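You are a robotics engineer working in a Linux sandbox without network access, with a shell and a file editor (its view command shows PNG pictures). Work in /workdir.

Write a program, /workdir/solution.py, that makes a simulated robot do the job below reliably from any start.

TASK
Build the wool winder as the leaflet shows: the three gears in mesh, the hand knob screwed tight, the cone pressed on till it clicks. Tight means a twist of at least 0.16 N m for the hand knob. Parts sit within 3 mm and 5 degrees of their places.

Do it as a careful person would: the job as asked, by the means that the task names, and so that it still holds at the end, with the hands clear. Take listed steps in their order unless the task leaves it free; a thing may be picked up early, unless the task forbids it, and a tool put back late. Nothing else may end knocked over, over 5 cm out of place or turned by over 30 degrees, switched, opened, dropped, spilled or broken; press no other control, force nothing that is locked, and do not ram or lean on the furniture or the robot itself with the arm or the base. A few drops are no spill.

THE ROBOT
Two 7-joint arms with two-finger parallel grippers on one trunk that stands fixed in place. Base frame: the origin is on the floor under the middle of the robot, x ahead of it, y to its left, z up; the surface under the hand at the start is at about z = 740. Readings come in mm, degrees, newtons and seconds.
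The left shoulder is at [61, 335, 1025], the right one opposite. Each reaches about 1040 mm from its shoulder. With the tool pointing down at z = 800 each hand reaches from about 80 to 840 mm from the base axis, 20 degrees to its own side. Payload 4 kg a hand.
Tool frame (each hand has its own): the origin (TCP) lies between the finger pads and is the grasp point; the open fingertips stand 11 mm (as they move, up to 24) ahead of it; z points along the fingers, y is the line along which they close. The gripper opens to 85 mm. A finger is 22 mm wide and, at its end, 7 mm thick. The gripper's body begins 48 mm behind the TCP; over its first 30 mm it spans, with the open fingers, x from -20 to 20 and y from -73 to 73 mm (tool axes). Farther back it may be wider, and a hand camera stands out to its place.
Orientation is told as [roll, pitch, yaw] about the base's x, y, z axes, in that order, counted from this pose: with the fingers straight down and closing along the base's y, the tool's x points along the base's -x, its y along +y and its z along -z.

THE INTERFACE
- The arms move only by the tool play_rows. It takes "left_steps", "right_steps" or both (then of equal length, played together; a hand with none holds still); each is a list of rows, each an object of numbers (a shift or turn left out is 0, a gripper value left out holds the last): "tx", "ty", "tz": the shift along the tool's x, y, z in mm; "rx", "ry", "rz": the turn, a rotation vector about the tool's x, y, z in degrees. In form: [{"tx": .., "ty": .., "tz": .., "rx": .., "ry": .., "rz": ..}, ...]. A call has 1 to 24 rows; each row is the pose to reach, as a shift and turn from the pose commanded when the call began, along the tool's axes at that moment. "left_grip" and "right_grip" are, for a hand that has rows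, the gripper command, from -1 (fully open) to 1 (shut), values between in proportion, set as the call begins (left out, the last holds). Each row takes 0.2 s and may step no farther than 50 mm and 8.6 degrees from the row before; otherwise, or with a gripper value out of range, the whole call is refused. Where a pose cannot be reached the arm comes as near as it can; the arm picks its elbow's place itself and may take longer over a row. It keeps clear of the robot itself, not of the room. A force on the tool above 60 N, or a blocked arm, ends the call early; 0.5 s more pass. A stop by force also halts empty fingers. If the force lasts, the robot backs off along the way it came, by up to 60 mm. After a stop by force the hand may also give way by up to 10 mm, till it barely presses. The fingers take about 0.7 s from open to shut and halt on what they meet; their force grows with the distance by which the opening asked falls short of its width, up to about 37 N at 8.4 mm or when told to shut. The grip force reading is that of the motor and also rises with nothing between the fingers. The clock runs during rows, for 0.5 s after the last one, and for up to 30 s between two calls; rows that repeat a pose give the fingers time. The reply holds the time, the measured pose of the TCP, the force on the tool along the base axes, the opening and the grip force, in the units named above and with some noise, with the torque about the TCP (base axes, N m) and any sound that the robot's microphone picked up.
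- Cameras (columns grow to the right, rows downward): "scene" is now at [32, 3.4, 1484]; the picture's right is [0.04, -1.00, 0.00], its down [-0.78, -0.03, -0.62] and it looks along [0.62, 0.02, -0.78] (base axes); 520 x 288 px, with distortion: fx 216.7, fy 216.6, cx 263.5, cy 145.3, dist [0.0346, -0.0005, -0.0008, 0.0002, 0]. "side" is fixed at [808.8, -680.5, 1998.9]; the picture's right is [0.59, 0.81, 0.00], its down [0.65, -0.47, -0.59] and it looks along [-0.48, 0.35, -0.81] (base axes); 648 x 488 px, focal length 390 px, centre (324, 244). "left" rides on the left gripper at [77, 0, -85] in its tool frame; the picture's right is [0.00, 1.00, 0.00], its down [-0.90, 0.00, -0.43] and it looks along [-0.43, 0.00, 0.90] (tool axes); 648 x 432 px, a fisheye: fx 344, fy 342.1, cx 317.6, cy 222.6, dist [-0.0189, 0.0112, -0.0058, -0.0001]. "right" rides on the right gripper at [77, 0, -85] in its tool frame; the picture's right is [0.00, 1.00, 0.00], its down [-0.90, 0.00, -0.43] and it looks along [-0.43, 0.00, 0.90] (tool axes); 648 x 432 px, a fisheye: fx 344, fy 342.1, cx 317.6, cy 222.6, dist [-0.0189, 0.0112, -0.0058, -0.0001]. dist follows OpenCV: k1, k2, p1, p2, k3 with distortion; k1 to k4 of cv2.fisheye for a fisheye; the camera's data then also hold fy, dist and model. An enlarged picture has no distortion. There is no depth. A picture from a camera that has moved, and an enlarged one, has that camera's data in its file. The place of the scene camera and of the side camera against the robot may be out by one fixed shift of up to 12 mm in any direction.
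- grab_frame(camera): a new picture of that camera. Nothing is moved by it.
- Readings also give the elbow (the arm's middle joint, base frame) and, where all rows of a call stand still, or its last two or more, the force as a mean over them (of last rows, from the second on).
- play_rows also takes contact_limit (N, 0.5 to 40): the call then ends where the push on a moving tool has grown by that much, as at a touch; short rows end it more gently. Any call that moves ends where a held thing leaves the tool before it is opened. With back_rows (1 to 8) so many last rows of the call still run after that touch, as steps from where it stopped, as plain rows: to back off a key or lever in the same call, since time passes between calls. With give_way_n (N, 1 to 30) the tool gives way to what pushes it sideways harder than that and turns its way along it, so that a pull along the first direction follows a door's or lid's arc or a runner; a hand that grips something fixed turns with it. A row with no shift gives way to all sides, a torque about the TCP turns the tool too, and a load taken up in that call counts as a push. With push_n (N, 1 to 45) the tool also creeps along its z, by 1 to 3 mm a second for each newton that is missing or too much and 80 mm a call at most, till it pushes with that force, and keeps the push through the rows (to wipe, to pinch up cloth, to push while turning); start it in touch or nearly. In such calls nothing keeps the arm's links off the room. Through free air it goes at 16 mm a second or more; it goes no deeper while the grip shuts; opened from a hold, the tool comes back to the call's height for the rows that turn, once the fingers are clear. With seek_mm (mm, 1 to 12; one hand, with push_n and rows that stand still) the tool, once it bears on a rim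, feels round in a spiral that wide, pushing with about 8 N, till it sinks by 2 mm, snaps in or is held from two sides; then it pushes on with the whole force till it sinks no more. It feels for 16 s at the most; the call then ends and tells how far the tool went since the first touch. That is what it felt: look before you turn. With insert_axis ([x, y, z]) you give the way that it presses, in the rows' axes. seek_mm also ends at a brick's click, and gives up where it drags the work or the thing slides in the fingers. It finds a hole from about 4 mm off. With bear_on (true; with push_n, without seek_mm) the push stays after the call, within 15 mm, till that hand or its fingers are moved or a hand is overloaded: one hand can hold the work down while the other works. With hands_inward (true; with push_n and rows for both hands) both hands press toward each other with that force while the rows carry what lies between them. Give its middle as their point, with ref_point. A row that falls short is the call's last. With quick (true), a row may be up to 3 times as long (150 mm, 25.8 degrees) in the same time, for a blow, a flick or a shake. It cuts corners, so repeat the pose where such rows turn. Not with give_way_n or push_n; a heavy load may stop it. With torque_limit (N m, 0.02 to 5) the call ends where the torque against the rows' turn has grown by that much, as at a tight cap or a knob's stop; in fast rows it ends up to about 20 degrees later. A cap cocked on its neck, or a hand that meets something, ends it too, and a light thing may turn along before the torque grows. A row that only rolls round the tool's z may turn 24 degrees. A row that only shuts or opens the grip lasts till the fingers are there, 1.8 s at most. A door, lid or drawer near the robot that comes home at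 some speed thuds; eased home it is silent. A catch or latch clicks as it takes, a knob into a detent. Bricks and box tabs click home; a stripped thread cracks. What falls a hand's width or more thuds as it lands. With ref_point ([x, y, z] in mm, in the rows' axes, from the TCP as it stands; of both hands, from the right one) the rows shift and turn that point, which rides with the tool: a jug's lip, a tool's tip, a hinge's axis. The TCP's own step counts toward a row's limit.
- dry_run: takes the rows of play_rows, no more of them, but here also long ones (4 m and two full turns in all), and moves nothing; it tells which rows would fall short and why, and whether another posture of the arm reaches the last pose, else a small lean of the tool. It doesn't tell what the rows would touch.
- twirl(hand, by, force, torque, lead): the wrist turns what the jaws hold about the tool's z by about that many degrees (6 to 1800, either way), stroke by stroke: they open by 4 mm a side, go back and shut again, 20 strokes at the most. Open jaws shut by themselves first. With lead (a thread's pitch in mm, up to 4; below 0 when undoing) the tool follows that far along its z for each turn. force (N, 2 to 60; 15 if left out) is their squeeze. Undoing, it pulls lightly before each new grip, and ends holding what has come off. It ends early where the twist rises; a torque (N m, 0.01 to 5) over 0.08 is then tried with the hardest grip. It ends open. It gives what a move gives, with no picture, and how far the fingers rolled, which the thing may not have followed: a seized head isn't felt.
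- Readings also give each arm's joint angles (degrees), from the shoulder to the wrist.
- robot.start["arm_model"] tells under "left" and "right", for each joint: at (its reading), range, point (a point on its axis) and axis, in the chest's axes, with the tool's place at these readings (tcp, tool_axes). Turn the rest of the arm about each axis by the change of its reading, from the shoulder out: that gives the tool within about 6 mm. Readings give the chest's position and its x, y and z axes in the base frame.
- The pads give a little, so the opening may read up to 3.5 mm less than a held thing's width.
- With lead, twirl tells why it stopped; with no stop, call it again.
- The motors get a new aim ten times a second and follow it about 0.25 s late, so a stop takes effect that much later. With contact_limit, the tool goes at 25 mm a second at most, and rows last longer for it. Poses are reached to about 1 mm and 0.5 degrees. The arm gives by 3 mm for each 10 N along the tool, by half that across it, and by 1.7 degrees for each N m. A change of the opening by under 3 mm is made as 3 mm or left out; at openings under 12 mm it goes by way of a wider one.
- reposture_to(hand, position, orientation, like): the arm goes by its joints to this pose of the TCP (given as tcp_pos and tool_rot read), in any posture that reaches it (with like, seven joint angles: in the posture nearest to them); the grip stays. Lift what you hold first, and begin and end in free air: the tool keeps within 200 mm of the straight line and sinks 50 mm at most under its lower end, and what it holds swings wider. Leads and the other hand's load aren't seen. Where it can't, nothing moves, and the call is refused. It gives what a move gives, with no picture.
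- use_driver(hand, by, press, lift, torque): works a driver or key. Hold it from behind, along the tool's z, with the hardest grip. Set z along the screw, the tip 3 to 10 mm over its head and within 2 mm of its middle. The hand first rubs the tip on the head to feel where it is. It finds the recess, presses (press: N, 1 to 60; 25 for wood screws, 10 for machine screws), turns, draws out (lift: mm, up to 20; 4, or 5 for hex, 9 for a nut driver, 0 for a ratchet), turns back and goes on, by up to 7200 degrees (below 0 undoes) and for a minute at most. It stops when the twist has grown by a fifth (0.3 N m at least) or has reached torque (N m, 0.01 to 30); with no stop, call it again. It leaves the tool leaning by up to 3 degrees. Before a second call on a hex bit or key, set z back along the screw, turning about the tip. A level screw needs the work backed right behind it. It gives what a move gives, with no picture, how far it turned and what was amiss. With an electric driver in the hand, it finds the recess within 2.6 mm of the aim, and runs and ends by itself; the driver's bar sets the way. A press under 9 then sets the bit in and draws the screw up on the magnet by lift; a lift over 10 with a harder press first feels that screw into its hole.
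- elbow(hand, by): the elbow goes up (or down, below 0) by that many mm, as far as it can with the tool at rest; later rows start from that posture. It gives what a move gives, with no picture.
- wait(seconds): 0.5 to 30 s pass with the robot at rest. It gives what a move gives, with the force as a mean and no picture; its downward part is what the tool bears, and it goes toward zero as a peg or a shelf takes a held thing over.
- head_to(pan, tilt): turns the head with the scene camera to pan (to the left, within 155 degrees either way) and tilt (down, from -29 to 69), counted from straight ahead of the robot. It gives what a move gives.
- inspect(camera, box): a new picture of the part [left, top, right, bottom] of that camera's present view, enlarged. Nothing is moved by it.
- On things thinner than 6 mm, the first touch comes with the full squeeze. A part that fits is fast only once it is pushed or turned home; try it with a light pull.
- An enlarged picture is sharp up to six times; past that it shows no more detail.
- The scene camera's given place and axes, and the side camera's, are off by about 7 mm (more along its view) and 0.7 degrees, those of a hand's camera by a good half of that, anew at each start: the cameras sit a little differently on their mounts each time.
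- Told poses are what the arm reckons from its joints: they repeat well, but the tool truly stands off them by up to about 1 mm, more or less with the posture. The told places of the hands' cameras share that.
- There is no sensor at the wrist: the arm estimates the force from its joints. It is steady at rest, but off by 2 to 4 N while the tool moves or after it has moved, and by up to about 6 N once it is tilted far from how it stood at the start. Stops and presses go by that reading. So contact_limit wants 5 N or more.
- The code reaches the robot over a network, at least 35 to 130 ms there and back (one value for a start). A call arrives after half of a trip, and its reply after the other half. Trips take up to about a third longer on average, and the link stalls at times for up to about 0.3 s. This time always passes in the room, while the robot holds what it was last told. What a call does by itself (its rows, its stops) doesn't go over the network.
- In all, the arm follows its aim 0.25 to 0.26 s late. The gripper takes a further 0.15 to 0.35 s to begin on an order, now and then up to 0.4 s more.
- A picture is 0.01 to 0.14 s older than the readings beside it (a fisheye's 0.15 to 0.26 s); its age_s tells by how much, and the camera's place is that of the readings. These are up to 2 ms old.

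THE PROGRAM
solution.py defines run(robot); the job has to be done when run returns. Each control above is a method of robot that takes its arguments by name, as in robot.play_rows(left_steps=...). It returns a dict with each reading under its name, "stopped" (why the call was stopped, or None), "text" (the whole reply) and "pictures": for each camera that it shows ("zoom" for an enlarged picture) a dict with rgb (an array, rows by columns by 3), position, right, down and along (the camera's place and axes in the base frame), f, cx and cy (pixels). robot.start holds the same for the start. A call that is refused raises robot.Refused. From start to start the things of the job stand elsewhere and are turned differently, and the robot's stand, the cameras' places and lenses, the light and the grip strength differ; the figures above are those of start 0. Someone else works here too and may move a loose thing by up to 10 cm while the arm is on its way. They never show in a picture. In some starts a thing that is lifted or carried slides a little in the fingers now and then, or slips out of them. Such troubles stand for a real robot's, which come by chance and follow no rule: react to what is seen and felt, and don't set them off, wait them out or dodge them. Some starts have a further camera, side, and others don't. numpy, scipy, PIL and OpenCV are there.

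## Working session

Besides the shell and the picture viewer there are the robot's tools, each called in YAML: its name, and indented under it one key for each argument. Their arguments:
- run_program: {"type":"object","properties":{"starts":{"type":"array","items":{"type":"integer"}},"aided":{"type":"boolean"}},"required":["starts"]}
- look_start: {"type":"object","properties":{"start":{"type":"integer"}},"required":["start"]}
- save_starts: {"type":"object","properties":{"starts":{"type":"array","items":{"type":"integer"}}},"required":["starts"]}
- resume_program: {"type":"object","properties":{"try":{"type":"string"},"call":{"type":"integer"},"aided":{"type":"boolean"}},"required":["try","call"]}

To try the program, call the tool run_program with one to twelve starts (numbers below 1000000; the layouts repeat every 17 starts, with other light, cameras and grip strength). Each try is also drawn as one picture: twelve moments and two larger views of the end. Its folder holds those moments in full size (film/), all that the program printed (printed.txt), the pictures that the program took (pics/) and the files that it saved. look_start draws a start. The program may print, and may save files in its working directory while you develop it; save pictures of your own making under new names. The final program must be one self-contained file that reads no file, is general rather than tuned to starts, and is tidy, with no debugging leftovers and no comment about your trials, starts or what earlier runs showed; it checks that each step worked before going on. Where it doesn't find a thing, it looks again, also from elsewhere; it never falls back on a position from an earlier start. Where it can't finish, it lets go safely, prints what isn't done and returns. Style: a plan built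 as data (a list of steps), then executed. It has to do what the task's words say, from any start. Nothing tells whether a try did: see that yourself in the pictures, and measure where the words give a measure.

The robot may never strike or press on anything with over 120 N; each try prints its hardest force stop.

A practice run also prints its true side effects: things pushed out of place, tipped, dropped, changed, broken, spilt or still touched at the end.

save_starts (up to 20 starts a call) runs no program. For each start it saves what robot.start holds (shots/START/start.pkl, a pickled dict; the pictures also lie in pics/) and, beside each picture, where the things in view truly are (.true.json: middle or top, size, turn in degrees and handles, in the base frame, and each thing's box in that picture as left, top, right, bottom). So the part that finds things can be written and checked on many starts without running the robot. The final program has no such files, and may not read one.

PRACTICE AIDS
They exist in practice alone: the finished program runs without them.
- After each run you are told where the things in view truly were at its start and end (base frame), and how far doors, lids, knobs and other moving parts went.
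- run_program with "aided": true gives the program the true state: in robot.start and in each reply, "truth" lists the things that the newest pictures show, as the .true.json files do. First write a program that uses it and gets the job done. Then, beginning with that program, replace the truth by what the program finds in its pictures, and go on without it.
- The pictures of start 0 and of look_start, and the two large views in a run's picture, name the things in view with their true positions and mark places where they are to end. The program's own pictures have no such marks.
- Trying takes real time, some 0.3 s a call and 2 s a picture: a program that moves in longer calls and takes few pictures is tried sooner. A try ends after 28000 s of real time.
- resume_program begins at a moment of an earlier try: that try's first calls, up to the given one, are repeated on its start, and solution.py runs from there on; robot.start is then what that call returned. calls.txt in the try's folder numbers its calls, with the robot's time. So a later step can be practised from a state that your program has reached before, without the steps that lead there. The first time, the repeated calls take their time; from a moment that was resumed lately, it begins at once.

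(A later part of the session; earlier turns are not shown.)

```bash
cd /workdir && cat src/70_grasp.py src/80_build.py devtail.py dev.py build.sh
```

```text
# ---------------------------------------------------------------- choosing grasps

@dataclass
class Grasp:
    """A way to take a part: the tool's pose as it shuts, and the part's pose in the tool's axes."""
    hand: Hand
    tool: Pose
    part: Pose
    width: float
    opening: float
    kind: tuple
    cost: float


def lean_of(held):
    """The angle between the fingers and the axis of the part that they hold."""
    return 180 - held.tilt


def holds_on(name, pose):
    """All ways to set the fingers on a part: its kind, the tool's pose, the width, and a cost."""
    part, shape = PARTS[name], SHAPES[name]
    if pose.tilt < 50:
        for rank, tips in enumerate(part.tips):
            width = shape.width(tips, shape.height)
            for lean in (0, 12, -12, 25, -25):
                for yaw in range(0, 360, 15):
                    axes = swing(UP, pose.axis) @ attitude(yaw, lean)
                    tool = Pose(pose(UP * tips) - axes[:, 2] * fingertip(width), axes)
                    yield ("top", tips, lean), tool, width, 0.6 * rank + abs(lean) / 10
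    elif pose.tilt < 130:
        level = unit(np.cross(UP, pose.axis))
        down = np.cross(level, pose.axis)
        for rank, height in enumerate(part.sides):
            width = shape.width(height - 11, height + 11)
            for lean in (45, 60, 75, 90):
                along = -pose.axis * math.cos(math.radians(lean)) + down * math.sin(math.radians(lean))
                for side in (1, -1):
                    axes = np.c_[np.cross(side * level, along), side * level, along]
                    for inset in (14, 10, 7, 5, 3):
                        tool = Pose(pose(UP * height) - along * (fingertip(width) - inset), axes)
                        yield ("side", height, lean, side, inset), tool, width, 0.5 * rank + abs(lean - 60) / 60 + 5 / inset


def grasps(bench, name, pose, hands):
    """The grasps that are in reach and clear of everything, the best first."""
    around, bare = bench.relief(name, [(name, pose)]), bench.relief(name)
    found = []
    for kind, tool, width, cost in holds_on(name, pose):
        if bare.room(tool(fingers(round(width)).cloud), 2) < 1.2:
            continue
        for hand in hands:
            strain = max(hand.strain(tool), hand.strain(tool.shifted(UP * 90), 0.6))
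            if strain >= 1 or around.room_for_arm(hand, tool) < 0:
                continue
            for spare in (24, 16, 11):
                cloud = tool(fingers(round(width + spare)).cloud)
                if around.room(cloud, 2) > 1:
                    tight = 0.7 * (around.room(cloud, 6) < 1) + (24 - spare) / 20
                    found.append(Grasp(hand, tool, tool.inverse() * pose, width, width + spare, kind,
                                       cost + strain + tight + effort(hand, tool)))
                    break
    return sorted(found, key=lambda grasp: grasp.cost)


def releases(bench, hand, name, held, width, poses, rise):
    """For poses that a held part may take: a cost, the part's pose and the tool's, the best first."""
    relief, found = bench.relief(name), []
    for extra, pose in poses:
        tool = pose * held.inverse()
        strain = max(hand.strain(tool), hand.strain(tool.shifted(UP * rise), 0.6))
        if strain >= 1:
            continue
        cloud = tool(np.vstack([fingers(round(width + spare)).cloud for spare in (5, 12)]))
        cloud = cloud[np.linalg.norm(np.cross(cloud - pose.p, pose.axis), axis=1) > 14]
        if relief.room(cloud, 2) > 0.5 and relief.room_for_arm(hand, tool) > 0:
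            tight = 0.7 * (relief.room(tool(HAND_BODY.cloud), 30) < 20)
            found.append((extra + strain + tight, pose, tool))
    return sorted(found, key=lambda f: f[0])


# ---------------------------------------------------------------- building

@dataclass(frozen=True)
class Step:
    """One picture of the leaflet: a part, how it is made fast, and the gear that it meshes with."""
    part: str
    fixing: str
    meshes: str = ""


PLAN = [
    Step("crank gear", "slide"),
    Step("idler gear", "slide", meshes="crank gear"),
    Step("spindle gear", "slide", meshes="idler gear"),
    Step("thrust ring", "slide"),
    Step("hand knob", "screw"),
    Step("platter", "slide"),
    Step("winding cone", "click"),
    Step("yarn guide", "slide"),
]


class Builder:
    """Carries out the steps."""

    def __init__(self, bench):
        self.bench = bench

    def seatings(self, step):
        """The poses in which a part may go on, each with a cost."""
        bench, count = self.bench, SHAPES[step.part].teeth
        if step.meshes:
            mate = (bench.places["base"].inverse() * bench.places[step.meshes]).yaw * SHAPES[step.meshes].teeth / 360
            yaws = 180 + (np.arange(count) + mate * -1 + 0.5) * 360 / count
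        else:
            yaws = np.arange(0, 360, 15.0)
        if step.part == "crank gear":
            return [(abs(yaw) / 30, bench.seat_of(step.part, yaw)) for yaw in wrap(yaws) if abs(yaw) <= 105]
        return [(0.0, bench.seat_of(step.part, yaw)) for yaw in yaws]

    def ways_on(self, step, hand, held, width):
        if step.fixing == "screw" and lean_of(held) > 4:
            return []
        part = PARTS[step.part]
        return releases(self.bench, hand, step.part, held, width, self.seatings(step), part.entry - part.seat + 35)

    def choose(self, step, pose):
        """The best grasp with which a part goes from a pose straight to its place, or None."""
        best, known = (math.inf, None), {}
        for grasp in grasps(self.bench, step.part, pose, self.bench.hands):
            if grasp.cost > best[0]:
                break
            key = (grasp.hand.side, grasp.kind, round(grasp.part.yaw) if step.part == "crank gear" else 0)
            if key not in known:
                known[key] = self.ways_on(step, grasp.hand, grasp.part, grasp.width)
            if known[key] and grasp.cost + known[key][0][0] < best[0]:
                best = (grasp.cost + known[key][0][0], grasp)
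        return best[1]

    def take(self, name, grasp):
        bench, hand, shape = self.bench, grasp.hand, SHAPES[name]
        above = grasp.tool.shifted(UP * 60)
        above = above.shifted(UP * max(0, -bench.relief().room_on_the_way(hand, above)))
        bench.travel(hand, above, OPEN)
        before = bench.places[name]
        view = hand.look(before(shape.middle), shape.size + 8)
        pose, match = fit(shape, before, [view], (5, 5, 1, 3, 3, 5), (2.0, 1.2, 0.7, 0.3, 0.15))
        log("take", name, grasp.hand.side, grasp.kind, grasp.opening, pose.p, pose.tilt, pose.p - before.p, match, view=(view, shape, pose))
        bench.places[name] = pose
        tool = pose * grasp.part.inverse()
        hand.line(tool.shifted(UP * (above.p[2] - tool.p[2])), grip=grasp.opening, rest=3)
        stopped = hand.line(tool, pace=5, contact_limit=8)
        log("down", stopped, hand.pose.p - tool.p)
        hand.play([hand.aim] * 4, grip=0)
        log("gap", hand.gap, grasp.width, bench.link.reading[hand.side + "_finger_force"])
        hand.holds, hand.grasp = name, hand.pose.inverse() * pose
        del bench.places[name]
        hand.line(hand.aim.shifted(UP * 30), pace=10)
        self.check_hold(hand)

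    def check_hold(self, hand):
        shape = SHAPES[hand.holds]
        view = hand.look(hand.pose(hand.grasp(shape.middle)), shape.size + 6, frame=hand.pose)
        view.blockers = view.blockers[:1]
        held, match = fit(shape, hand.grasp, [view], (1.5, 0.4, 1.0, 1, 3, 3), (1.2, 0.7, 0.3, 0.15))
        log("held", held.p, held.p - hand.grasp.p, turn_of(held.R @ hand.grasp.R.T), match, hand.gap, view=(view, shape, held))
        hand.grasp = held

    def put_on(self, step, hand, width):
        bench, name, part, shape = self.bench, step.part, PARTS[step.part], SHAPES[step.part]
        _, pose, tool = min(self.ways_on(step, hand, hand.grasp, width), key=lambda way: way[0] + effort(hand, way[2]))
        rise = UP * (part.entry - part.seat)
        mouth = pose.p + rise
        beside = self.beside(hand, tool.shifted(rise), mouth)
        bench.travel(hand, beside)
        view = hand.look(mouth - UP * 12, 50)
        view.blockers += [(SHAPES[gear], bench.places[gear].shifted(-UP * 0.7)) for gear in bench.built if SHAPES[gear].teeth and False]
        assembly = bench.assembly()
        base, match = fit(assembly, bench.places["base"], [view], (3, 3, 0.3, 0.001, 0.001, 0.5), (2.0, 1.2, 0.7, 0.3, 0.15))
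        log("base", base.p, base.yaw, base((part.post, 0, part.entry)) - mouth, match, view=(view, assembly, base))
        bench.put_base(base)
        if step.meshes:
            mate, match = fit_teeth(SHAPES[step.meshes], bench.places[step.meshes], [view], (0.3, 0.3, 0.3, 0.01, 0.01, 20))
            log("mate", mate.yaw - bench.places[step.meshes].yaw, match, view=(view, SHAPES[step.meshes], mate))
            bench.places[step.meshes] = mate
        for _ in range(1):
            self.check_hold(hand)
            pose = min((p for _, p in self.seatings(step)), key=lambda p: np.linalg.norm(turn_of(p.R @ pose.R.T)))
            tool = pose * hand.grasp.inverse()
            over = tool.shifted(rise + UP * 6)
            hand.line(over.shifted(UP * (beside.p[2] - over.p[2])), pace=20, rest=0)
            hand.line(over, pace=15)
        log("over", hand.pose.p - over.p)
        getattr(self, step.fixing)(step, hand, tool)
        hand.set_gap(width + 12)
        hand.holds = None
        bench.places[name] = pose
        hand.line(hand.aim.shifted(UP * 70), pace=15, rest=3)
        hand.set_gap(OPEN)
        view = hand.look(pose(shape.middle), shape.size + 8)
        seen, match = fit_teeth(shape, pose, [view], (1, 1, 10, 3, 3, 10), (2.0, 1.2, 0.7, 0.3, 0.15))
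        log("SEATED", name, seen.p - pose.p, seen.tilt, seen.yaw - pose.yaw, match, view=(view, shape, seen))
        bench.places[name] = Pose(pose.p, turn(UP * seen.yaw))
        bench.built.append(name)

    def beside(self, hand, tool, mouth):
        """A pose near the tool's from which the camera sees past the held part to where it goes on."""
        relief, found = self.bench.relief(), []
        ring = mouth + np.array([16 * heading(a) - UP * z for a in range(0, 360, 30) for z in (0, 15)])
        for direction in range(0, 360, 45):
            for distance in (SHAPES[hand.holds].radius + 14, SHAPES[hand.holds].radius + 36):
                pose = tool.shifted(heading(direction) * distance + UP * 22)
                pose = pose.shifted(UP * max(0, -relief.room_on_the_way(hand, pose)))
                view = hand.camera_at(pose)
                view.blockers = hand.blockers(pose)
                slant = angle_between(view.camera.p - mouth, UP)
                if hand.strain(pose, 0.4) < 1:
                    found.append((4 * (1 - view.shows(ring, 50).mean()) + abs(slant - 15) / 40 + np.linalg.norm(pose.p - tool.p) / 100, pose))
        return min(found, key=lambda f: f[0])[1]

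    def report(self, hand, tool, what):
        r = self.bench.link.reading
        log(what, r["stopped"], hand.pose.p - tool.p, r[hand.side + "_contact_force"], r[hand.side + "_moment"], hand.gap,
            [l for l in r["text"].split("\n") if not l.startswith(("left_", "right_", "chest", "head", "t:"))])

    def slide(self, step, hand, tool):
        hand.line(tool.shifted(-UP * 1.0), pace=2.5, contact_limit=8)
        self.report(hand, tool, "slide")

    def screw(self, step, hand, tool):
        hand.line(tool.shifted(-UP * 1.0), pace=1.5, contact_limit=6)
        self.report(hand, tool, "screw on")
        for k in range(6):
            r = self.bench.link.call("twirl", hand=hand.side, by=1080, force=20, torque=0.22, lead=1.25)
            hand.aim = hand.pose
            self.report(hand, tool, "twirl")
            if r["stopped"] or "twist" in r["text"]:
                break

    def click(self, step, hand, tool):
        hand.line(tool.shifted(-UP * 1.0), pace=1.5, contact_limit=8)
        self.report(hand, tool, "cone on")
        for force in (15, 25, 35, 45):
            hand.play([hand.aim] * 8, push_n=force)
            self.report(hand, tool, "push")
            if "click" in self.bench.link.reading["text"]:
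                break
        hand.line(hand.aim.shifted(UP * force * 0.25), pace=3)
        self.report(hand, tool, "eased")

    def do(self, step):
        grasp = self.choose(step, self.bench.places[step.part])
        self.take(step.part, grasp)
        self.put_on(step, grasp.hand, grasp.width)


import pickle, traceback, os
from PIL import Image
np.set_printoptions(precision=2, suppress=True, linewidth=170)
_n=[0]; _views=[]
def log(*a, view=None):
    _n[0]+=1
    print('#%d'%_n[0], *[round(float(x),2) if isinstance(x,(float,np.floating)) else x for x in a], flush=True)
    if view is not None and view[0] is not None:
        v,shape,pose=view
        im=(255*(v.rgb/255.)**.7).astype(np.uint8).copy()
        P=pose(shape.edges(pose.local(v.camera.p),1.5)[0]); P=P[v.shows(P)]
        for u,w in v.project(P): cv2.circle(im,(int(u*16),int(w*16)),12,(255,0,255),-1,cv2.LINE_AA,4)
        Image.fromarray(im).save('o%03d_%s.jpg'%(_n[0],str(a[0]).replace(' ','_')),quality=85)
NAME={'winder base':'base','large crank gear':'crank gear','winder parts board':'parts board','wool winder leaflet':'leaflet'}
def truth_places(robot,bench):
    T={NAME.get(t['name'],t['name']):t for t in robot.start['truth']}
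    for n in ('base','gear board','parts board','leaflet'):
        if n in T: bench.places[n]=Pose(np.r_[T[n]['centre'][:2],TABLE],turn(UP*T[n]['yaw']))
    for n in PARTS:
        bench.places[n]=Pose(np.r_[T[n]['centre'][:2],T[n]['foot_top_z'][0]],turn(UP*T[n]['yaw']))
    return T
def run(robot):
    bench=Bench(robot); T=truth_places(robot,bench)
    for hand in bench.hands[::-1]: bench.calibrate(hand)
    b=Builder(bench)
    for step in PLAN:
        n=step.part
        if T[n]['tilt']>3:
            c=np.array(T[n]['centre']); hand=bench.hands[0 if c[1]>0 else 1]
            bench.travel(hand,bench.vantages(hand,c,280)[0],OPEN); v=hand.look(c,SHAPES[n].size+20); S=Search(v)
            cands=[fit_teeth(SHAPES[n],p,[v],(5,5,5,10,10,10),(2.5,1.5,.7,.3,.15)) for _,p in S.around(n,np.round(S.to_cells(v.project(c))).astype(int),10)]
            p,q=max(cands,key=lambda f:f[1]); log('found',n,p(SHAPES[n].middle),p.tilt,[round(c[1],2) for c in cands],view=(v,SHAPES[n],p)); bench.places[n]=p
        b.do(step)
    for hand in bench.hands: bench.stand_aside(hand)
import glob, pickle, json, time
exec(''.join(open(f).read() for f in sorted(glob.glob('/workdir/src/[0-4]*.py'))))
from mont import mont
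np.set_printoptions(precision=2,suppress=True,linewidth=150)
NAME={'winder base':'base','large crank gear':'crank gear'}
def overlay(view,items,k=1,gam=0.7,spacing=1.0):
    im=(255*(view.rgb/255.)**gam).astype(np.uint8)
    im=cv2.resize(im,None,fx=k,fy=k,interpolation=cv2.INTER_CUBIC)
    for shape,pose in items:
        P,_=shape.edges(pose.local(view.camera.p),spacing)
        P=pose(P); P=P[view.shows(P)]
        for u,v in view.project(P): cv2.circle(im,(int(round(((u+.5)*k-.5)*16)),int(round(((v+.5)*k-.5)*16))),12,(255,0,255),-1,cv2.LINE_AA,4)
    return im
def fit_profile(shape,pose,views,blurs=(1.0,0.7,0.5,0.3,0.3,0.2,0.15,0.15),sig=1.0,fix_pose=(3,3,.01,.001,.001,1),free_at=False):
    """dev only: frees the lathe profiles and tooth sizes"""
    for blur in blurs:
        sol=shape.solids; idx=[];n=6+3*len(views)
        for s in sol:
            idx.append(n); n+= (2*len(s.profile)+2) if isinstance(s,Lathe) else (2*len(s.flank)+2 if isinstance(s,Teeth) else 3)
        spread=np.full(n,sig*.5); spread[:6]=fix_pose; spread[6:6+3*len(views)]=0.25
        H=np.diag(spread**-2.);g=np.zeros(n)
        drift=getattr(fit_profile,'drift',None)
        if drift is None or len(drift)!=len(views) or blur==blurs[0]: drift=np.zeros((len(views),3))
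        g[6:6+3*len(views)]=-drift.ravel()/.25**2
        for k,v in enumerate(views):
            ps=pose.shifted(drift[k]); t=Trace(v,shape,ps,max(3*blur,1))
            if not t.usable: continue
            W,G,gap,w=t.pull(ps,blur); Gl=G@pose.R
            J=np.zeros((len(gap),n)); J[:,:3]=G; J[:,6+3*k:9+3*k]=G; J[:,3:6]=np.cross(W-pose.p,G)*math.radians(1)
            for i,p in enumerate(t.points):
                for s,o in zip(sol,idx):
                    if isinstance(s,Lathe):
                        q=p-s.at; r=math.hypot(*q[:2]); u=np.r_[q[:2]/r,0]; x=np.array([r,q[2]])
                        A,B=s.profile[:-1],s.profile[1:]; d=B-A; f=np.clip(((x-A)*d).sum(1)/(d*d).sum(1),0,1); e=np.linalg.norm(A+f[:,None]*d-x,axis=1); j=e.argmin()
                        if e[j]<1e-4:
                            for jj,ww in ((j,1-f[j]),(j+1,f[j])):
                                J[i,o+2*jj]+=ww*Gl[i]@u; J[i,o+2*jj+1]+=ww*Gl[i,2]
                            if free_at or s.at.any(): J[i,o+2*len(s.profile)]=Gl[i,0]
                            break
                    elif isinstance(s,Teeth):
                        r=math.hypot(*p[:2])
                        if r>s.root-.3 and s.low-1e-6<=p[2]<=s.high+1e-6:
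                            u=np.r_[p[:2]/r,0]; a=wrap(math.atan2(p[1],p[0]),2*np.pi/s.count); tt=np.cross(UP,u)*np.sign(a)
                            for jj in range(len(s.flank)):
                                ww=np.interp(r,s.flank[:,0],np.eye(len(s.flank))[jj])
                                J[i,o+2*jj]=ww*Gl[i]@u; J[i,o+2*jj+1]=ww*Gl[i]@tt
                            if p[2]>s.high-1e-6: J[i,o+2*len(s.flank)]=Gl[i,2]
                            break
                    else:
                        ex=abs(abs(p[0])-s.half[0])<1e-6; ey=abs(abs(p[1])-s.half[1])<1e-6
                        if ex or ey:
                            J[i,o+(0 if ex else 1)]=Gl[i,0 if ex else 1]*np.sign(p[0 if ex else 1]); J[i,o+2]=Gl[i,2]*(p[2]>1); break
            H+=J.T@(J*w[:,None])*4; g+=J.T@(gap*w)*4
        d=np.linalg.solve(H,g); pose=pose.turned(turn(d[3:6])).shifted(d[:3]); fit_profile.drift=drift+d[6:6+3*len(views)].reshape(-1,3)
        new=[]
        for s,o in zip(sol,idx):
            if isinstance(s,Lathe):
                m=len(s.profile); pr=s.profile+d[o:o+2*m].reshape(-1,2); pr[s.profile[:,0]==0,0]=0
                new.append(Lathe(pr,(s.at[0]+d[o+2*m],0)))
            elif isinstance(s,Teeth):
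                m=len(s.flank); new.append(Teeth(s.count,s.flank+d[o:o+2*m].reshape(-1,2),s.low,s.high+d[o+2*m]))
            else: new.append(Slab(*(2*(s.half+d[o:o+2])),s.high+d[o+2]))
        shape=Shape(*new)
    for s in shape.solids:
        if isinstance(s,Lathe): print('  L',round(s.at[0],2),[tuple(np.round(x,1).tolist()) for x in s.profile])
        elif isinstance(s,Teeth): print('  T',s.flank.round(2).tolist(),round(s.high,2))
        else: print('  S',s.half*2,s.high)
    return shape,pose
def rims(view,pose,rmax,zmin,zmax,top=14,step=0.1):
    gx=cv2.Sobel(view.tone,cv2.CV_32F,1,0)/4; gy=cv2.Sobel(view.tone,cv2.CV_32F,0,1)/4
    rs=np.arange(2,rmax,step); zs=np.arange(zmin,zmax,step); a=np.linspace(0,2*np.pi,90,endpoint=False)
    A=np.zeros((len(zs),len(rs)))
    u=np.c_[np.cos(a),np.sin(a),0*a]; t=np.c_[-np.sin(a),np.cos(a),0*a]
    for i,z in enumerate(zs):
        P=rs[:,None,None]*u+UP*z
        px=view.project(pose(P)); tg=unit(view.project(pose(P+.05*t))-px); px=px.astype(np.float32)
        X=cv2.remap(gx,px,None,cv2.INTER_LINEAR);Y=cv2.remap(gy,px,None,cv2.INTER_LINEAR)
        n=np.linalg.norm(X*tg[...,1:2]-Y*tg[...,0:1],axis=2); l=np.linalg.norm(X*tg[...,0:1]+Y*tg[...,1:2],axis=2)
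        e=np.maximum(n-2*l,0); A[i]=(e/(e+.12)).mean(1)
    M=cv2.dilate(A,np.ones((7,7))); pk=np.argwhere((A==M)); pk=sorted(pk,key=lambda p:-A[tuple(p)])[:top]
    print('   ',' '.join('(%.1f,%.1f):%.2f'%(rs[j],zs[i],A[i,j]) for i,j in sorted(pk,key=lambda p:p[0])))
NAME['winder parts board']='parts board'; NAME['wool winder leaflet']='leaflet'
def truth(s):
    T={}
    for f in glob.glob(f'/workdir/shots/{s}/pics/*.true.json'):
        for t in json.load(open(f))['things']: T[NAME.get(t['name'],t['name'])]=t
    return T
#!/bin/sh
cd /workdir; cat src/*.py ${1:-devtail.py} > solution.py; python3 -m py_compile solution.py
```

```bash
cd /workdir && ls runs runs/007_start13 runs/007_start13/film; cat runs/007_start13/printed.txt; tail -20 runs/007_start13/calls.txt | cut -c1-400; cat survey.py; python3 survey.py | head -60
```

```text
runs:
001_start0
003_start5
004_start0
005_start0
006_start0
007_start13

runs/007_start13:
calls.txt
film
film.png
o003_take.jpg
o006_held.jpg
o007_base.jpg
o008_held.jpg
o011_SEATED.jpg
o012_take.jpg
o015_held.jpg
o016_base.jpg
o017_mate.jpg
o018_held.jpg
o021_SEATED.jpg
pics
printed.txt
solution.py

runs/007_start13/film:
00_0s.png
01_14s.png
02_28s.png
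03_36s.png
04_52s.png
05_64s.png
06_78s.png
07_91s.png
08_104s.png
09_113s.png
10_131s.png
11_139s.png
#1 calibrate right [ 569.03 -167.69  740.  ] -18.18 0.34 [ 1.05  3.74 -8.98] [-0.2  -0.29 -0.14]
#2 calibrate left [ 569.76 -167.93  740.  ] -18.2 0.4 [-3.63 -2.04  7.67] [0.3  0.04 0.08]
#3 take crank gear left ('top', 19, 0) 48.0 [677.88 221.43 748.3 ] 0.22 [ 0.88 -0.57  0.3 ] 0.79
#4 down None [-0.37  0.33 -0.04]
#5 gap 24.1 24.0 47.7
#6 held [ 0.01  0.87 44.49] [0.04 0.45 0.19] [ 0.05  0.03 -0.03] 0.7 24.1
#7 base [ 570.43 -167.61  740.04] -18.22 [0.67 0.33 0.04] 0.62
#8 held [-0.71 -0.33 44.57] [-0.71 -1.2   0.08] [-0.09 -0.19  3.03] 0.76 23.7
#9 over [-0.21 -0.16 -0.31]
#10 slide None [-0.11  0.44  0.29] [0.4, 1.5, 2.5] [-0.02, 0.2, -0.12] 23.7 ["left joints allow a turn about the tool's z of: [100.0, -290.0]"]
#11 SEATED crank gear [-0.44 -0.3   0.18] 0.25 -0.36 0.8
#12 take idler gear left ('top', 14, 12) 44.0 [558.01 241.15 747.93] 0.09 [ 1.01 -0.85 -0.07] 0.83
#13 down None [-0.39  0.07  0.04]
#14 gap 19.6 20.0 47.5
#15 held [-3.03 -0.52 39.42] [-0.05 -0.41 -0.29] [ 0.08  0.1  -0.04] 0.74 19.6
#16 base [ 569.64 -168.4   740.17] -18.15 [-0.79 -0.79  0.13] 0.71
#17 mate 0.0 0.86
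#18 held [-2.15  0.25 39.68] [0.89 0.77 0.27] [ 0.11  0.04 -0.08] 0.74 19.6
#19 over [-0.05  0.11  0.13]
#20 slide None [ 0.05 -0.09  0.63] [-1.4, 1.2, 5.7] [-0.07, -0.04, -0.02] 19.2 ["left joints allow a turn about the tool's z of: [210.0, -190.0]"]
#21 SEATED idler gear [-0.13  0.2   0.18] 0.16 3.74 0.8
Traceback (most recent call last):
  File "solution.py", line 1206, in run
    b.do(step)
    ~~~~^^^^^^
  File "solution.py", line 1170, in do
    self.take(step.part, grasp)
    ~~~~~~~~~^^^^^^^^^^^^^^^^^^
  File "solution.py", line 1061, in take
    bench.travel(hand, above, OPEN)
    ~~~~~~~~~~~~^^^^^^^^^^^^^^^^^^^
  File "solution.py", line 863, in travel
    self.carry(hand, goal, grip)
    ~~~~~~~~~~^^^^^^^^^^^^^^^^^^
  File "solution.py", line 876, in carry
    raise Trouble(f"the {hand.side} hand did not get to {goal.p.round()}: {stopped}")
<run_path>.Trouble: the right hand did not get to [619.  84. 870.]: None
44 99.2 s inspect
45 100.7 s play_rows
46 104.3 s play_rows
47 106.5 s play_rows
48 108.1 s play_rows
49 108.2 s inspect
50 113.0 s play_rows
51 113.9 s play_rows
52 114.0 s inspect
53 114.3 s inspect
54 115.4 s play_rows
55 116.8 s play_rows
56 120.2 s play_rows
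57 121.6 s play_rows
58 123.8 s play_rows
59 125.4 s play_rows
60 125.5 s inspect
61 130.8 s play_rows
62 133.8 s play_rows
63 138.7 s play_rows
import json,glob,pickle
import numpy as np
from PIL import Image
for s in range(17):
    st=pickle.load(open(f'shots/{s}/start.pkl','rb'))
    things={}
    for f in glob.glob(f'shots/{s}/pics/*.true.json'):
        d=json.load(open(f))
        if isinstance(d,dict): 
            d=d.get('things',d)
        for t in d: things[t['name']]=t
    print('==',s,st['left_tcp_pos'],st['left_tool_rot'],st['right_tcp_pos'],st['right_tool_rot'],st['chest position'],st['head pan, tilt'],list(st['pictures']))
    for n,t in things.items(): print('   %-20s'%n,t['centre'],t['size'],t['yaw'],t['tilt'],t['foot_top_z'])
== 0 [446.9, 108.3, 1065.5] [0.0, 0.0, -0.1] [450.3, -304.4, 1069.2] [0.0, 0.0, 0.0] [-0.2, 0.1, 1024.9] [2.3, 51.6] ['scene', 'right', 'left', 'side']
   winder base          [567.0, -51.0, 779.0] [260.0, 100.0, 78.0] 41.0 0 [740.0, 818.0]
   large crank gear     [701.0, 245.0, 769.0] [113.0, 113.0, 42.0] 144.0 0 [748.0, 790.0]
   idler gear           [555.0, 306.0, 759.0] [47.0, 46.0, 25.0] 108.0 19 [738.0, 780.0]
   spindle gear         [586.0, 195.0, 778.0] [35.0, 34.0, 61.0] 18.0 0 [748.0, 809.0]
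   thrust ring          [655.0, -406.0, 757.0] [26.0, 26.0, 5.0] -84.0 0 [755.0, 760.0]
   platter              [650.0, -288.0, 758.0] [82.0, 82.0, 20.0] 22.0 0 [748.0, 768.0]
   yarn guide           [725.0, -404.0, 790.0] [22.0, 21.0, 83.0] -84.0 0 [749.0, 832.0]
   hand knob            [475.0, -365.0, 748.0] [28.0, 28.0, 16.0] 139.0 0 [740.0, 756.0]
   winding cone         [510.0, -284.0, 760.0] [36.0, 36.0, 90.0] 85.0 87 [739.0, 782.0]
   winder parts board   [649.0, -351.0, 752.0] [190.0, 220.0, 25.0] -84.0 0 [740.0, 765.0]
   gear board           [640.0, 205.0, 744.0] [190.0, 220.0, 8.0] -90.0 0 [740.0, 748.0]
== 1 [527.6, 128.5, 994.8] [0.1, 0.1, 0.1] [470.6, -273.9, 1013.4] [0.0, -0.2, 0.0] [0.1, -0.2, 1024.8] [6.3, 54.1] ['scene', 'right', 'left', 'side']
   winder base          [562.0, -38.0, 779.0] [260.0, 100.0, 78.0] 146.0 0 [740.0, 818.0]
   large crank gear     [689.0, 298.0, 769.0] [113.0, 113.0, 42.0] -106.0 0 [748.0, 790.0]
   idler gear           [481.0, 358.0, 759.0] [47.0, 46.0, 25.0] 82.0 17 [738.0, 779.0]
   spindle gear         [544.0, 116.0, 770.0] [35.0, 34.0, 61.0] 80.0 0 [740.0, 801.0]
   thrust ring          [592.0, -341.0, 757.0] [26.0, 26.0, 5.0] -89.0 0 [755.0, 760.0]
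   platter              [645.0, -245.0, 758.0] [82.0, 82.0, 20.0] -89.0 0 [748.0, 768.0]
   yarn guide           [664.0, -316.0, 789.0] [22.0, 21.0, 83.0] -55.0 0 [748.0, 831.0]
   hand knob            [429.0, -291.0, 748.0] [28.0, 28.0, 16.0] 137.0 0 [740.0, 756.0]
   winding cone         [536.0, -272.0, 764.0] [36.0, 36.0, 90.0] -150.0 93 [744.0, 785.0]
   gear board           [595.0, 262.0, 744.0] [190.0, 220.0, 8.0] -87.0 0 [740.0, 748.0]
   winder parts board   [591.0, -286.0, 752.0] [190.0, 220.0, 25.0] -89.0 0 [740.0, 765.0]
   wool winder leaflet  [857.0, -5.0, 873.0] [420.0, 193.0, 265.0] -93.0 0 [740.0, 1005.0]
== 2 [506.6, 196.1, 1031.3] [0.0, 0.0, 0.0] [466.3, -279.6, 1094.8] [0.2, 0.0, -0.2] [0.1, 0.1, 1024.7] [2.7, 53.0] ['scene', 'right', 'left', 'side']
   winder base          [580.0, 30.0, 779.0] [260.0, 100.0, 78.0] 29.0 0 [740.0, 818.0]
   large crank gear     [664.0, 338.0, 769.0] [113.0, 113.0, 42.0] -78.0 0 [748.0, 790.0]
   idler gear           [563.0, 331.0, 760.0] [47.0, 46.0, 25.0] -10.0 0 [748.0, 773.0]
   spindle gear         [605.0, 214.0, 778.0] [35.0, 34.0, 61.0] 152.0 0 [748.0, 809.0]
   thrust ring          [640.0, -280.0, 757.0] [26.0, 26.0, 5.0] -90.0 0 [755.0, 760.0]
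   platter              [696.0, -163.0, 758.0] [82.0, 82.0, 20.0] -132.0 0 [748.0, 768.0]
   yarn guide           [697.0, -377.0, 750.0] [22.0, 21.0, 83.0] -51.0 86 [733.0, 767.0]
   hand knob            [485.0, -253.0, 748.0] [28.0, 28.0, 16.0] 148.0 0 [740.0, 756.0]
   winding cone         [554.0, -195.0, 764.0] [36.0, 36.0, 90.0] 42.0 93 [737.0, 792.0]
   gear board           [629.0, 310.0, 744.0] [190.0, 220.0, 8.0] -78.0 0 [740.0, 748.0]
   winder parts board   [640.0, -225.0, 752.0] [190.0, 220.0, 25.0] -90.0 0 [740.0, 765.0]
   wool winder leaflet  [888.0, 69.0, 873.0] [420.0, 193.0, 265.0] -87.0 0 [740.0, 1005.0]
== 3 [538.8, 68.7, 1057.2] [-0.1, 0.1, 0.0] [477.0, -407.5, 1025.6] [-0.1, 0.0, 0.0] [-0.0, 0.1, 1024.6] [-11.7, 54.5] ['scene', 'right', 'left', 'side']
   winder base          [592.0, -68.0, 779.0] [260.0, 100.0, 78.0] 155.0 0 [740.0, 818.0]
   large crank gear     [721.0, 293.0, 769.0] [113.0, 113.0, 42.0] 164.0 0 [748.0, 790.0]
   idler gear           [533.0, 259.0, 760.0] [47.0, 46.0, 25.0] -98.0 0 [748.0, 773.0]
   spindle gear         [584.0, 136.0, 778.0] [35.0, 34.0, 61.0] -137.0 0 [748.0, 809.0]
   thrust ring          [640.0, -380.0, 757.0] [26.0, 26.0, 5.0] -90.0 0 [755.0, 760.0]
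   platter              [672.0, -268.0, 758.0] [82.0, 82.0, 20.0] 94.0 0 [748.0, 768.0]
   yarn guide           [600.0, -461.0, 749.0] [22.0, 21.0, 83.0] -19.0 86 [731.0, 767.0]
   hand knob            [465.0, -372.0, 748.0] [28.0, 28.0, 16.0] 68.0 0 [740.0, 756.0]
   winding cone         [555.0, -283.0, 764.0] [36.0, 36.0, 90.0] 82.0 93 [740.0, 788.0]
   winder parts board   [640.0, -325.0, 752.0] [190.0, 220.0, 25.0] -90.0 0 [740.0, 765.0]
   gear board           [643.0, 227.0, 744.0] [190.0, 220.0, 8.0] -84.0 0 [740.0, 748.0]
== 4 [455.3, 64.5, 1105.0] [0.0, 0.0, 0.0] [551.0, -406.0, 1025.9] [0.0, -0.1, 0.1] [0.1, -0.0, 1024.8] [0.0, 52.1] ['scene', 'right', 'left', 'side']
   winder base          [580.0, -84.0, 779.0] [260.0, 100.0, 78.0] 2.0 0 [740.0, 818.0]
   large crank gear     [732.0, 287.0, 769.0] [113.0, 113.0, 42.0] -80.0 0 [748.0, 790.0]
   idler gear           [546.0, 299.0, 760.0] [47.0, 46.0, 25.0] 52.0 0 [748.0, 773.0]
   spindle gear         [594.0, 41.0, 753.0] [35.0, 34.0, 61.0] -171.0 102 [730.0, 775.0]
   thrust ring          [640.0, -380.0, 757.0] [26.0, 26.0, 5.0] -90.0 0 [755.0, 760.0]
   platter              [695.0, -285.0, 758.0] [82.0, 82.0, 20.0] -90.0 0 [748.0, 768.0]
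   yarn guide           [651.0, -418.0, 789.0] [22.0, 21.0, 83.0] 1.0 0 [748.0, 831.0]
   hand knob            [501.0, -339.0, 748.0] [28.0, 28.0, 16.0] 34.0 0 [740.0, 756.0]
   winding cone         [552.0, -268.0, 764.0] [36.0, 36.0, 90.0] 157.0 93 [744.0, 785.0]Traceback (most recent call last):
  File "/workdir/survey.py", line 13, in <module>
    for n,t in things.items(): print('   %-20s'%n,t['centre'],t['size'],t['yaw'],t['tilt'],t['foot_top_z'])
                               ~~~~~^^^^^^^^^^^^^^^^^^^^^^^^^^^^^^^^^^^^^^^^^^^^^^^^^^^^^^^^^^^^^^^^^^^^^^^
BrokenPipeError: [Errno 32] Broken pipe
```

View /workdir/runs/007_start13/film.png

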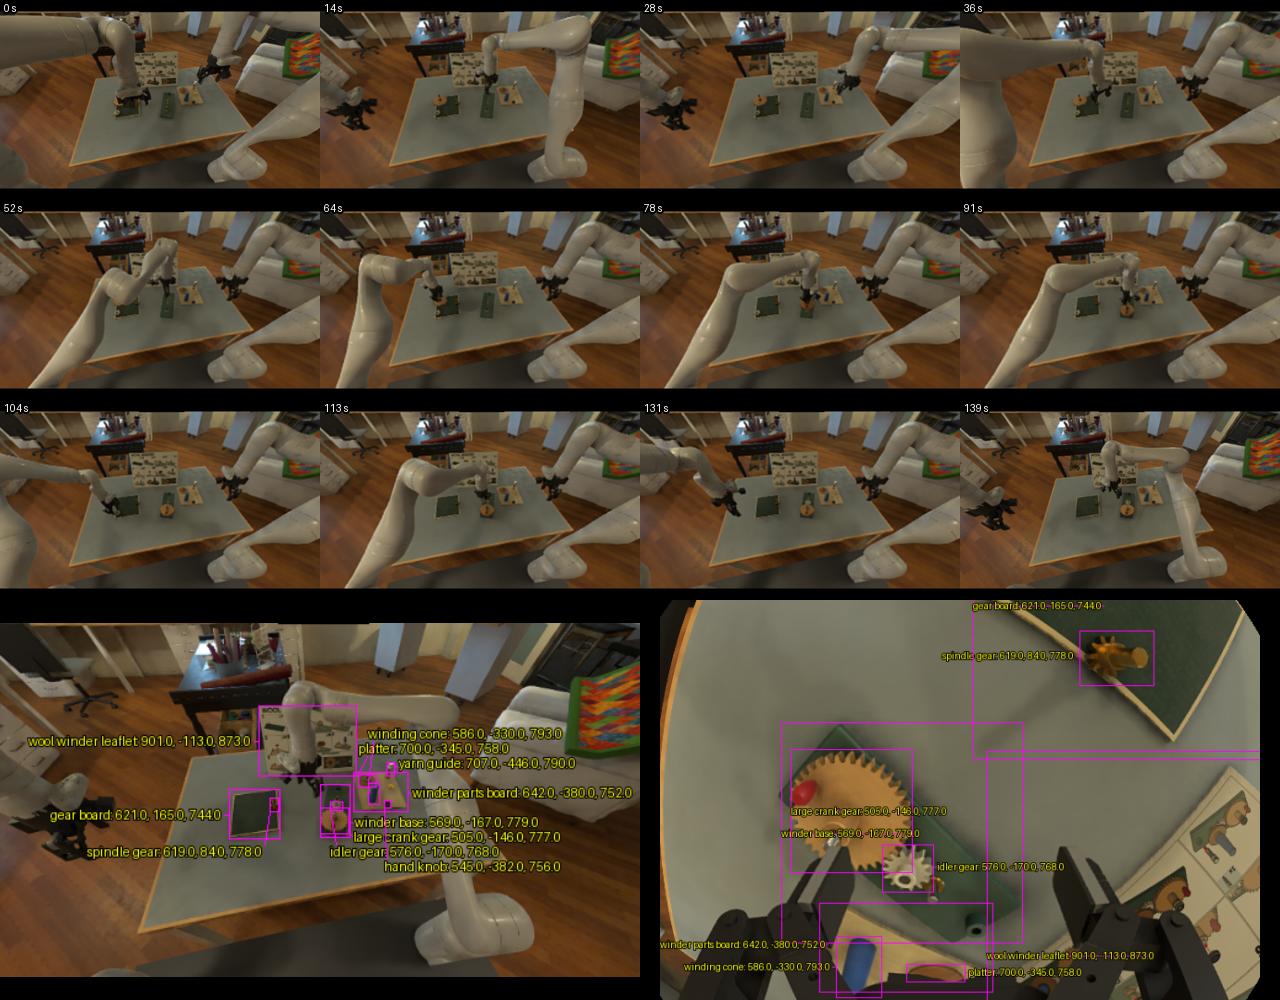

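```bash
cd /workdir && cat > solution.py <<'EOF'
def run(robot):
    print(list(robot.start.keys()))
    print(robot.start['text'])
    r=robot.dry_run(right_steps=[{'tx':0,'ty':0,'tz':-30},{'tx':100,'ty':0,'tz':-30},{'tx':100,'ty':0,'tz':-30,'rz':90},{'tx':100,'ty':0,'tz':-30,'rz':170},{'tx':900,'ty':0,'tz':-30,'rz':170}])
    print({k:v for k,v in r.items() if k!='pictures'})
    r=robot.dry_run(right_steps=[{'tx':0,'ty':0,'tz':-30}])
    print({k:v for k,v in r.items() if k!='pictures'})
    r=robot.dry_run(right_steps=[{'rz':-90},{'rz':-170}])
    print({k:v for k,v in r.items() if k!='pictures'})
    print(robot.start.get('arm_model'))
EOF
python3 - <<'EOF'
import pickle
s=pickle.load(open('/workdir/shots/13/start.pkl','rb'))
print(s['arm_model'])
EOF
```

```text
{'left': {'at': [23.82, 17.95, -25.25, 85.78, 7.73, 77.93, 130.41], 'range': [[-175.0, 175.0], [-126.0, 126.0], [-175.0, 175.0], [2.0, 145.0], [-175.0, 175.0], [-117.0, 117.0], [-175.0, 175.0]], 'point': [[60.0, 330.0, -128.4], [62.2, 334.9, 0.0], [124.1, 314.6, 200.1], [178.7, 284.1, 401.1], [306.1, 124.7, 358.6], [373.1, 45.6, 336.5], [373.1, 45.4, 169.1]], 'axis': [[0.0, 0.0, -1.0], [0.4039, 0.9148, 0.0], [0.282, -0.1245, 0.9513], [0.7365, 0.6635, -0.1315], [0.6339, -0.7449, -0.2081], [0.7616, 0.6481, 0.0001], [0.0008, -0.0008, -1.0]], 'slides': [False, False, False, False, False, False, False], 'tcp': [373.3, 45.3, 27.0], 'tool_axes': [[-1.0, 0.0003, -0.0008], [0.0003, 1.0, -0.0008], [0.0008, -0.0008, -1.0]]}, 'right': {'at': [117.88, -36.76, 76.81, 91.23, 35.97, 96.76, 140.7], 'range': [[-175.0, 175.0], [-126.0, 126.0], [-175.0, 175.0], [2.0, 145.0], [-175.0, 175.0], [-117.0, 117.0], [-175.0, 175.0]], 'point': [[60.0, -330.0, -128.4], [64.8, -327.5, 0.0], [129.3, -435.8, 168.5], [184.5, -543.4, 340.8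], [341.2, -408.8, 369.4], [422.5, -342.1, 382.0], [422.7, -341.9, 214.6]], 'axis': [[0.0, 0.0, 1.0], [-0.884, -0.4676, 0.0], [-0.2798, 0.529, -0.8011], [-0.5664, 0.5828, 0.5827], [-0.769, -0.628, -0.1193], [-0.6325, 0.7746, -0.0006], [-0.0016, -0.0006, 1.0]], 'slides': [False, False, False, False, False, False, False], 'tcp': [422.9, -341.8, 72.5], 'tool_axes': [[-1.0, 0.0012, -0.0016], [0.0012, 1.0, 0.0006], [0.0016, 0.0006, -1.0]]}}
```

resume_program:
  try: "007_start13"
  call: 63
  aided: true

```text
start 13: the program ran to its end; ended at 139 s after 3 calls; force stops 0; side effects: none; picture: runs/008_start13/film.png
truly, at the start (base frame, mm): winder base middle [569.0, -167.0, 779.0], turned -18.0 degrees; large crank gear middle [677.0, 222.0, 769.0], turned -169.0 degrees; idler gear middle [557.0, 242.0, 760.0], turned -63.0 degrees; spindle gear middle [619.0, 84.0, 778.0], turned 39.0 degrees; thrust ring middle [638.0, -435.0, 757.0], turned -95.0 degrees; platter middle [700.0, -345.0, 758.0], turned -95.0 degrees; yarn guide middle [707.0, -446.0, 790.0], turned -95.0 degrees; hand knob middle [545.0, -382.0, 756.0], turned -166.0 degrees; winding cone middle [586.0, -330.0, 793.0], turned -95.0 degrees; gear board middle [621.0, 165.0, 744.0], turned -90.0 degrees; winder parts board middle [642.0, -380.0, 752.0], turned -95.0 degrees
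truly, at the end (base frame, mm): winder base middle [569.0, -167.0, 779.0], turned -18.0 degrees; large crank gear middle [505.0, -146.0, 777.0], turned -19.0 degrees; idler gear middle [576.0, -170.0, 768.0], turned 25.0 degrees; spindle gear middle [619.0, 84.0, 778.0], turned 39.0 degrees; thrust ring middle [638.0, -435.0, 757.0], turned -95.0 degrees; platter middle [700.0, -345.0, 758.0], turned -95.0 degrees; yarn guide middle [707.0, -446.0, 790.0], turned -95.0 degrees; hand knob middle [545.0, -382.0, 756.0], turned -166.0 degrees; winding cone middle [586.0, -330.0, 793.0], turned -95.0 degrees; gear board middle [621.0, 165.0, 744.0], turned -90.0 degrees; wool winder leaflet middle [901.0, -113.0, 873.0], turned -96.0 degrees; winder parts board middle [642.0, -380.0, 752.0], turned -95.0 degrees
foot_top_z': [755.0, 760.0]}, {'name': 'platter', 'centre': [700.0, -345.0, 758.0], 'size': [82.0, 82.0, 20.0], 'yaw': -95.0, 'tilt': 0, 'foot_top_z': [748.0, 768.0]}, {'name': 'yarn guide', 'centre': [707.0, -446.0, 790.0], 'size': [22.0, 21.0, 83.0], 'yaw': -95.0, 'tilt': 0, 'foot_top_z': [749.0, 832.0]}, {'name': 'hand knob', 'centre': [545.0, -382.0, 756.0], 'size': [28.0, 28.0, 16.0], 'yaw': -166.0, 'tilt': 0, 'foot_top_z': [748.0, 764.0]}, {'name': 'winding cone', 'centre': [586.0, -330.0, 793.0], 'size': [36.0, 36.0, 90.0], 'yaw': -95.0, 'tilt': 0, 'foot_top_z': [748.0, 838.0]}, {'name': 'gear board', 'centre': [621.0, 165.0, 744.0], 'size': [190.0, 220.0, 8.0], 'yaw': -90.0, 'tilt': 0, 'foot_top_z': [740.0, 748.0]}, {'name': 'wool winder leaflet', 'centre': [901.0, -113.0, 873.0], 'size': [420.0, 193.0, 265.0], 'yaw': -96.0, 'tilt': 0, 'foot_top_z': [740.0, 1005.0]}, {'name': 'winder parts board', 'centre': [642.0, -380.0, 752.0], 'size': [190.0, 220.0, 25.0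], 'yaw': -95.0, 'tilt': 0, 'foot_top_z': [740.0, 765.0]}]}
{'left': {'at': [23.82, 17.95, -25.25, 85.78, 7.73, 77.93, 130.41], 'range': [[-175.0, 175.0], [-126.0, 126.0], [-175.0, 175.0], [2.0, 145.0], [-175.0, 175.0], [-117.0, 117.0], [-175.0, 175.0]], 'point': [[60.0, 330.0, -128.4], [62.2, 334.9, 0.0], [124.1, 314.6, 200.1], [178.7, 284.1, 401.1], [306.1, 124.7, 358.6], [373.1, 45.6, 336.5], [373.1, 45.4, 169.1]], 'axis': [[0.0, 0.0, -1.0], [0.4039, 0.9148, 0.0], [0.282, -0.1245, 0.9513], [0.7365, 0.6635, -0.1315], [0.6339, -0.7449, -0.2081], [0.7616, 0.6481, 0.0001], [0.0008, -0.0008, -1.0]], 'slides': [False, False, False, False, False, False, False], 'tcp': [373.3, 45.3, 27.0], 'tool_axes': [[-1.0, 0.0003, -0.0008], [0.0003, 1.0, -0.0008], [0.0008, -0.0008, -1.0]]}, 'right': {'at': [117.88, -36.76, 76.81, 91.23, 35.97, 96.76, 140.7], 'range': [[-175.0, 175.0], [-126.0, 126.0], [-175.0, 175.0], [2.0, 145.0], [-175.0, 175.0], [-117.0, 117.0], [-175.0, 175.0]], 'point': [[60.0, -330.0, -128.4], [64.8, -327.5, 0.0], [129.3, -435.8, 168.5], [184.5, -543.4, 340.8], [341.2, -408.8, 369.4], [422.5, -342.1, 382.0], [422.7, -341.9, 214.6]], 'axis': [[0.0, 0.0, 1.0], [-0.884, -0.4676, 0.0], [-0.2798, 0.529, -0.8011], [-0.5664, 0.5828, 0.5827], [-0.769, -0.628, -0.1193], [-0.6325, 0.7746, -0.0006], [-0.0016, -0.0006, 1.0]], 'slides': [False, False, False, False, False, False, False], 'tcp': [422.9, -341.8, 72.5], 'tool_axes': [[-1.0, 0.0012, -0.0016], [0.0012, 1.0, 0.0006], [0.0016, 0.0006, -1.0]]}}
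```

```bash
cd /workdir && cut -c1-900 runs/008_start13/printed.txt | head -60
```

```text
['stopped', 'text', 't', 'left_tcp_pos', 'left_tool_rot', 'left_contact_force', 'left_moment', 'left_finger_gap', 'left_finger_force', 'left_joint angles', 'left_elbow', 'right_tcp_pos', 'right_tool_rot', 'right_contact_force', 'right_moment', 'right_finger_gap', 'right_finger_force', 'right_joint angles', 'right_elbow', 'right hand out of reach, approached as far as the arm can', "right joints allow a turn about the tool's z of", 'chest position', 'chest axes', 'head pan, tilt', 'truth', 'pictures', 'arm_model']
t: 138.7
left_tcp_pos: [399.8, 470.2, 1000.4]
left_tool_rot: [-0.2, 0.0, 100.3]
left_contact_force: [-0.9, 0.6, 1.6]
left_moment: [0.08, -0.05, -0.06]
left_finger_gap: 84.8
left_finger_force: 0.1
left_joint angles: [-24.8, 11.0, -2.6, 103.1, 0.5, 65.8, 101.8]
left_elbow: [129.9, 368.1, 1437.8]
right_tcp_pos: [562.4, -58.2, 907.8]
right_tool_rot: [-0.2, -0.2, -59.2]
right_contact_force: [-0.9, -1.7, -0.3]
right_moment: [0.36, -0.2, 0.07]
right_finger_gap: 85.2
right_finger_force: 0.1
right_joint angles: [175.5, -67.6, 93.5, 72.1, 67.6, 93.9, 53.1]
right_elbow: [446.0, -348.1, 1191.1]
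right hand out of reach, approached as far as the arm can: row 20 (row 20: joint 1 at its end (1 is at the shoulder); short by 11.0 mm and 1.0 degrees)
right joints allow a turn about the tool's z of: [220.0, -120.0]
chest position: [0.0, 0.2, 1024.7]
chest axes: [[1.0, 0.0001, 0.0], [-0.0001, 1.0, 0.0], [0.0, 0.0, 1.0]]
head pan, tilt: [-11.3, 51.0]
{'stopped': None, 'text': 'right hand would fall short: row 1, 2, 3, 4, 5 (row 1: joint 1 at its end (1 is at the shoulder); short by 20.0 mm and 0.0 degrees; no clear posture reaches the last pose from here)', 'right hand would fall short': 'row 1, 2, 3, 4, 5 (row 1: joint 1 at its end (1 is at the shoulder); short by 20.0 mm and 0.0 degrees; no clear posture reaches the last pose from here)', 'truth': [{'name': 'winder base', 'centre': [569.0, -167.0, 779.0], 'size': [260.0, 100.0, 78.0], 'yaw': -18.0, 'tilt': 0, 'foot_top_z': [740.0, 818.0]}, {'name': 'large crank gear', 'centre': [505.0, -146.0, 777.0], 'size': [113.0, 113.0, 42.0], 'yaw': -19.0, 'tilt': 0, 'foot_top_z': [756.0, 798.0]}, {'name': 'idler gear', 'centre': [576.0, -170.0, 768.0], 'size': [47.0, 46.0, 25.0], 'yaw': 25.0, 'tilt': 0, 'foot_top_z': [756.0, 781.0]}, {'name': 'spindle gear', 'centre': [619.0, 84.0, 778.0], 's
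{'stopped': None, 'text': 'right hand would fall short: row 1 (row 1: joint 1 at its end (1 is at the shoulder); short by 20.0 mm and 0.0 degrees; another posture of the arm reaches the last pose)', 'right hand would fall short': 'row 1 (row 1: joint 1 at its end (1 is at the shoulder); short by 20.0 mm and 0.0 degrees; another posture of the arm reaches the last pose)', 'truth': [{'name': 'winder base', 'centre': [569.0, -167.0, 779.0], 'size': [260.0, 100.0, 78.0], 'yaw': -18.0, 'tilt': 0, 'foot_top_z': [740.0, 818.0]}, {'name': 'large crank gear', 'centre': [505.0, -146.0, 777.0], 'size': [113.0, 113.0, 42.0], 'yaw': -19.0, 'tilt': 0, 'foot_top_z': [756.0, 798.0]}, {'name': 'idler gear', 'centre': [576.0, -170.0, 768.0], 'size': [47.0, 46.0, 25.0], 'yaw': 25.0, 'tilt': 0, 'foot_top_z': [756.0, 781.0]}, {'name': 'spindle gear', 'centre': [619.0, 84.0, 778.0], 'size': [35.0, 34.0, 61.0]
{'stopped': None, 'text': 'right hand would fall short: row 2 (row 2: joint 1, 7 at its end (1 is at the shoulder); short by 2.0 mm and 44.0 degrees; another posture of the arm reaches the last pose)', 'right hand would fall short': 'row 2 (row 2: joint 1, 7 at its end (1 is at the shoulder); short by 2.0 mm and 44.0 degrees; another posture of the arm reaches the last pose)', 'truth': [{'name': 'winder base', 'centre': [569.0, -167.0, 779.0], 'size': [260.0, 100.0, 78.0], 'yaw': -18.0, 'tilt': 0, 'foot_top_z': [740.0, 818.0]}, {'name': 'large crank gear', 'centre': [505.0, -146.0, 777.0], 'size': [113.0, 113.0, 42.0], 'yaw': -19.0, 'tilt': 0, 'foot_top_z': [756.0, 798.0]}, {'name': 'idler gear', 'centre': [576.0, -170.0, 768.0], 'size': [47.0, 46.0, 25.0], 'yaw': 25.0, 'tilt': 0, 'foot_top_z': [756.0, 781.0]}, {'name': 'spindle gear', 'centre': [619.0, 84.0, 778.0], 'size': [35.0, 34.0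,
{'left': {'at': [23.82, 17.95, -25.25, 85.78, 7.73, 77.93, 130.41], 'range': [[-175.0, 175.0], [-126.0, 126.0], [-175.0, 175.0], [2.0, 145.0], [-175.0, 175.0], [-117.0, 117.0], [-175.0, 175.0]], 'point': [[60.0, 330.0, -128.4], [62.2, 334.9, 0.0], [124.1, 314.6, 200.1], [178.7, 284.1, 401.1], [306.1, 124.7, 358.6], [373.1, 45.6, 336.5], [373.1, 45.4, 169.1]], 'axis': [[0.0, 0.0, -1.0], [0.4039, 0.9148, 0.0], [0.282, -0.1245, 0.9513], [0.7365, 0.6635, -0.1315], [0.6339, -0.7449, -0.2081], [0.7616, 0.6481, 0.0001], [0.0008, -0.0008, -1.0]], 'slides': [False, False, False, False, False, False, False], 'tcp': [373.3, 45.3, 27.0], 'tool_axes': [[-1.0, 0.0003, -0.0008], [0.0003, 1.0, -0.0008], [0.0008, -0.0008, -1.0]]}, 'right': {'at': [117.88, -36.76, 76.81, 91.23, 35.97, 96.76, 140.7], 'range': [[-175.0, 175.0], [-126.0, 126.0], [-175.0, 175.0], [2.0, 145.0], [-175.0, 175.0], [-117.0, 117.0]
```

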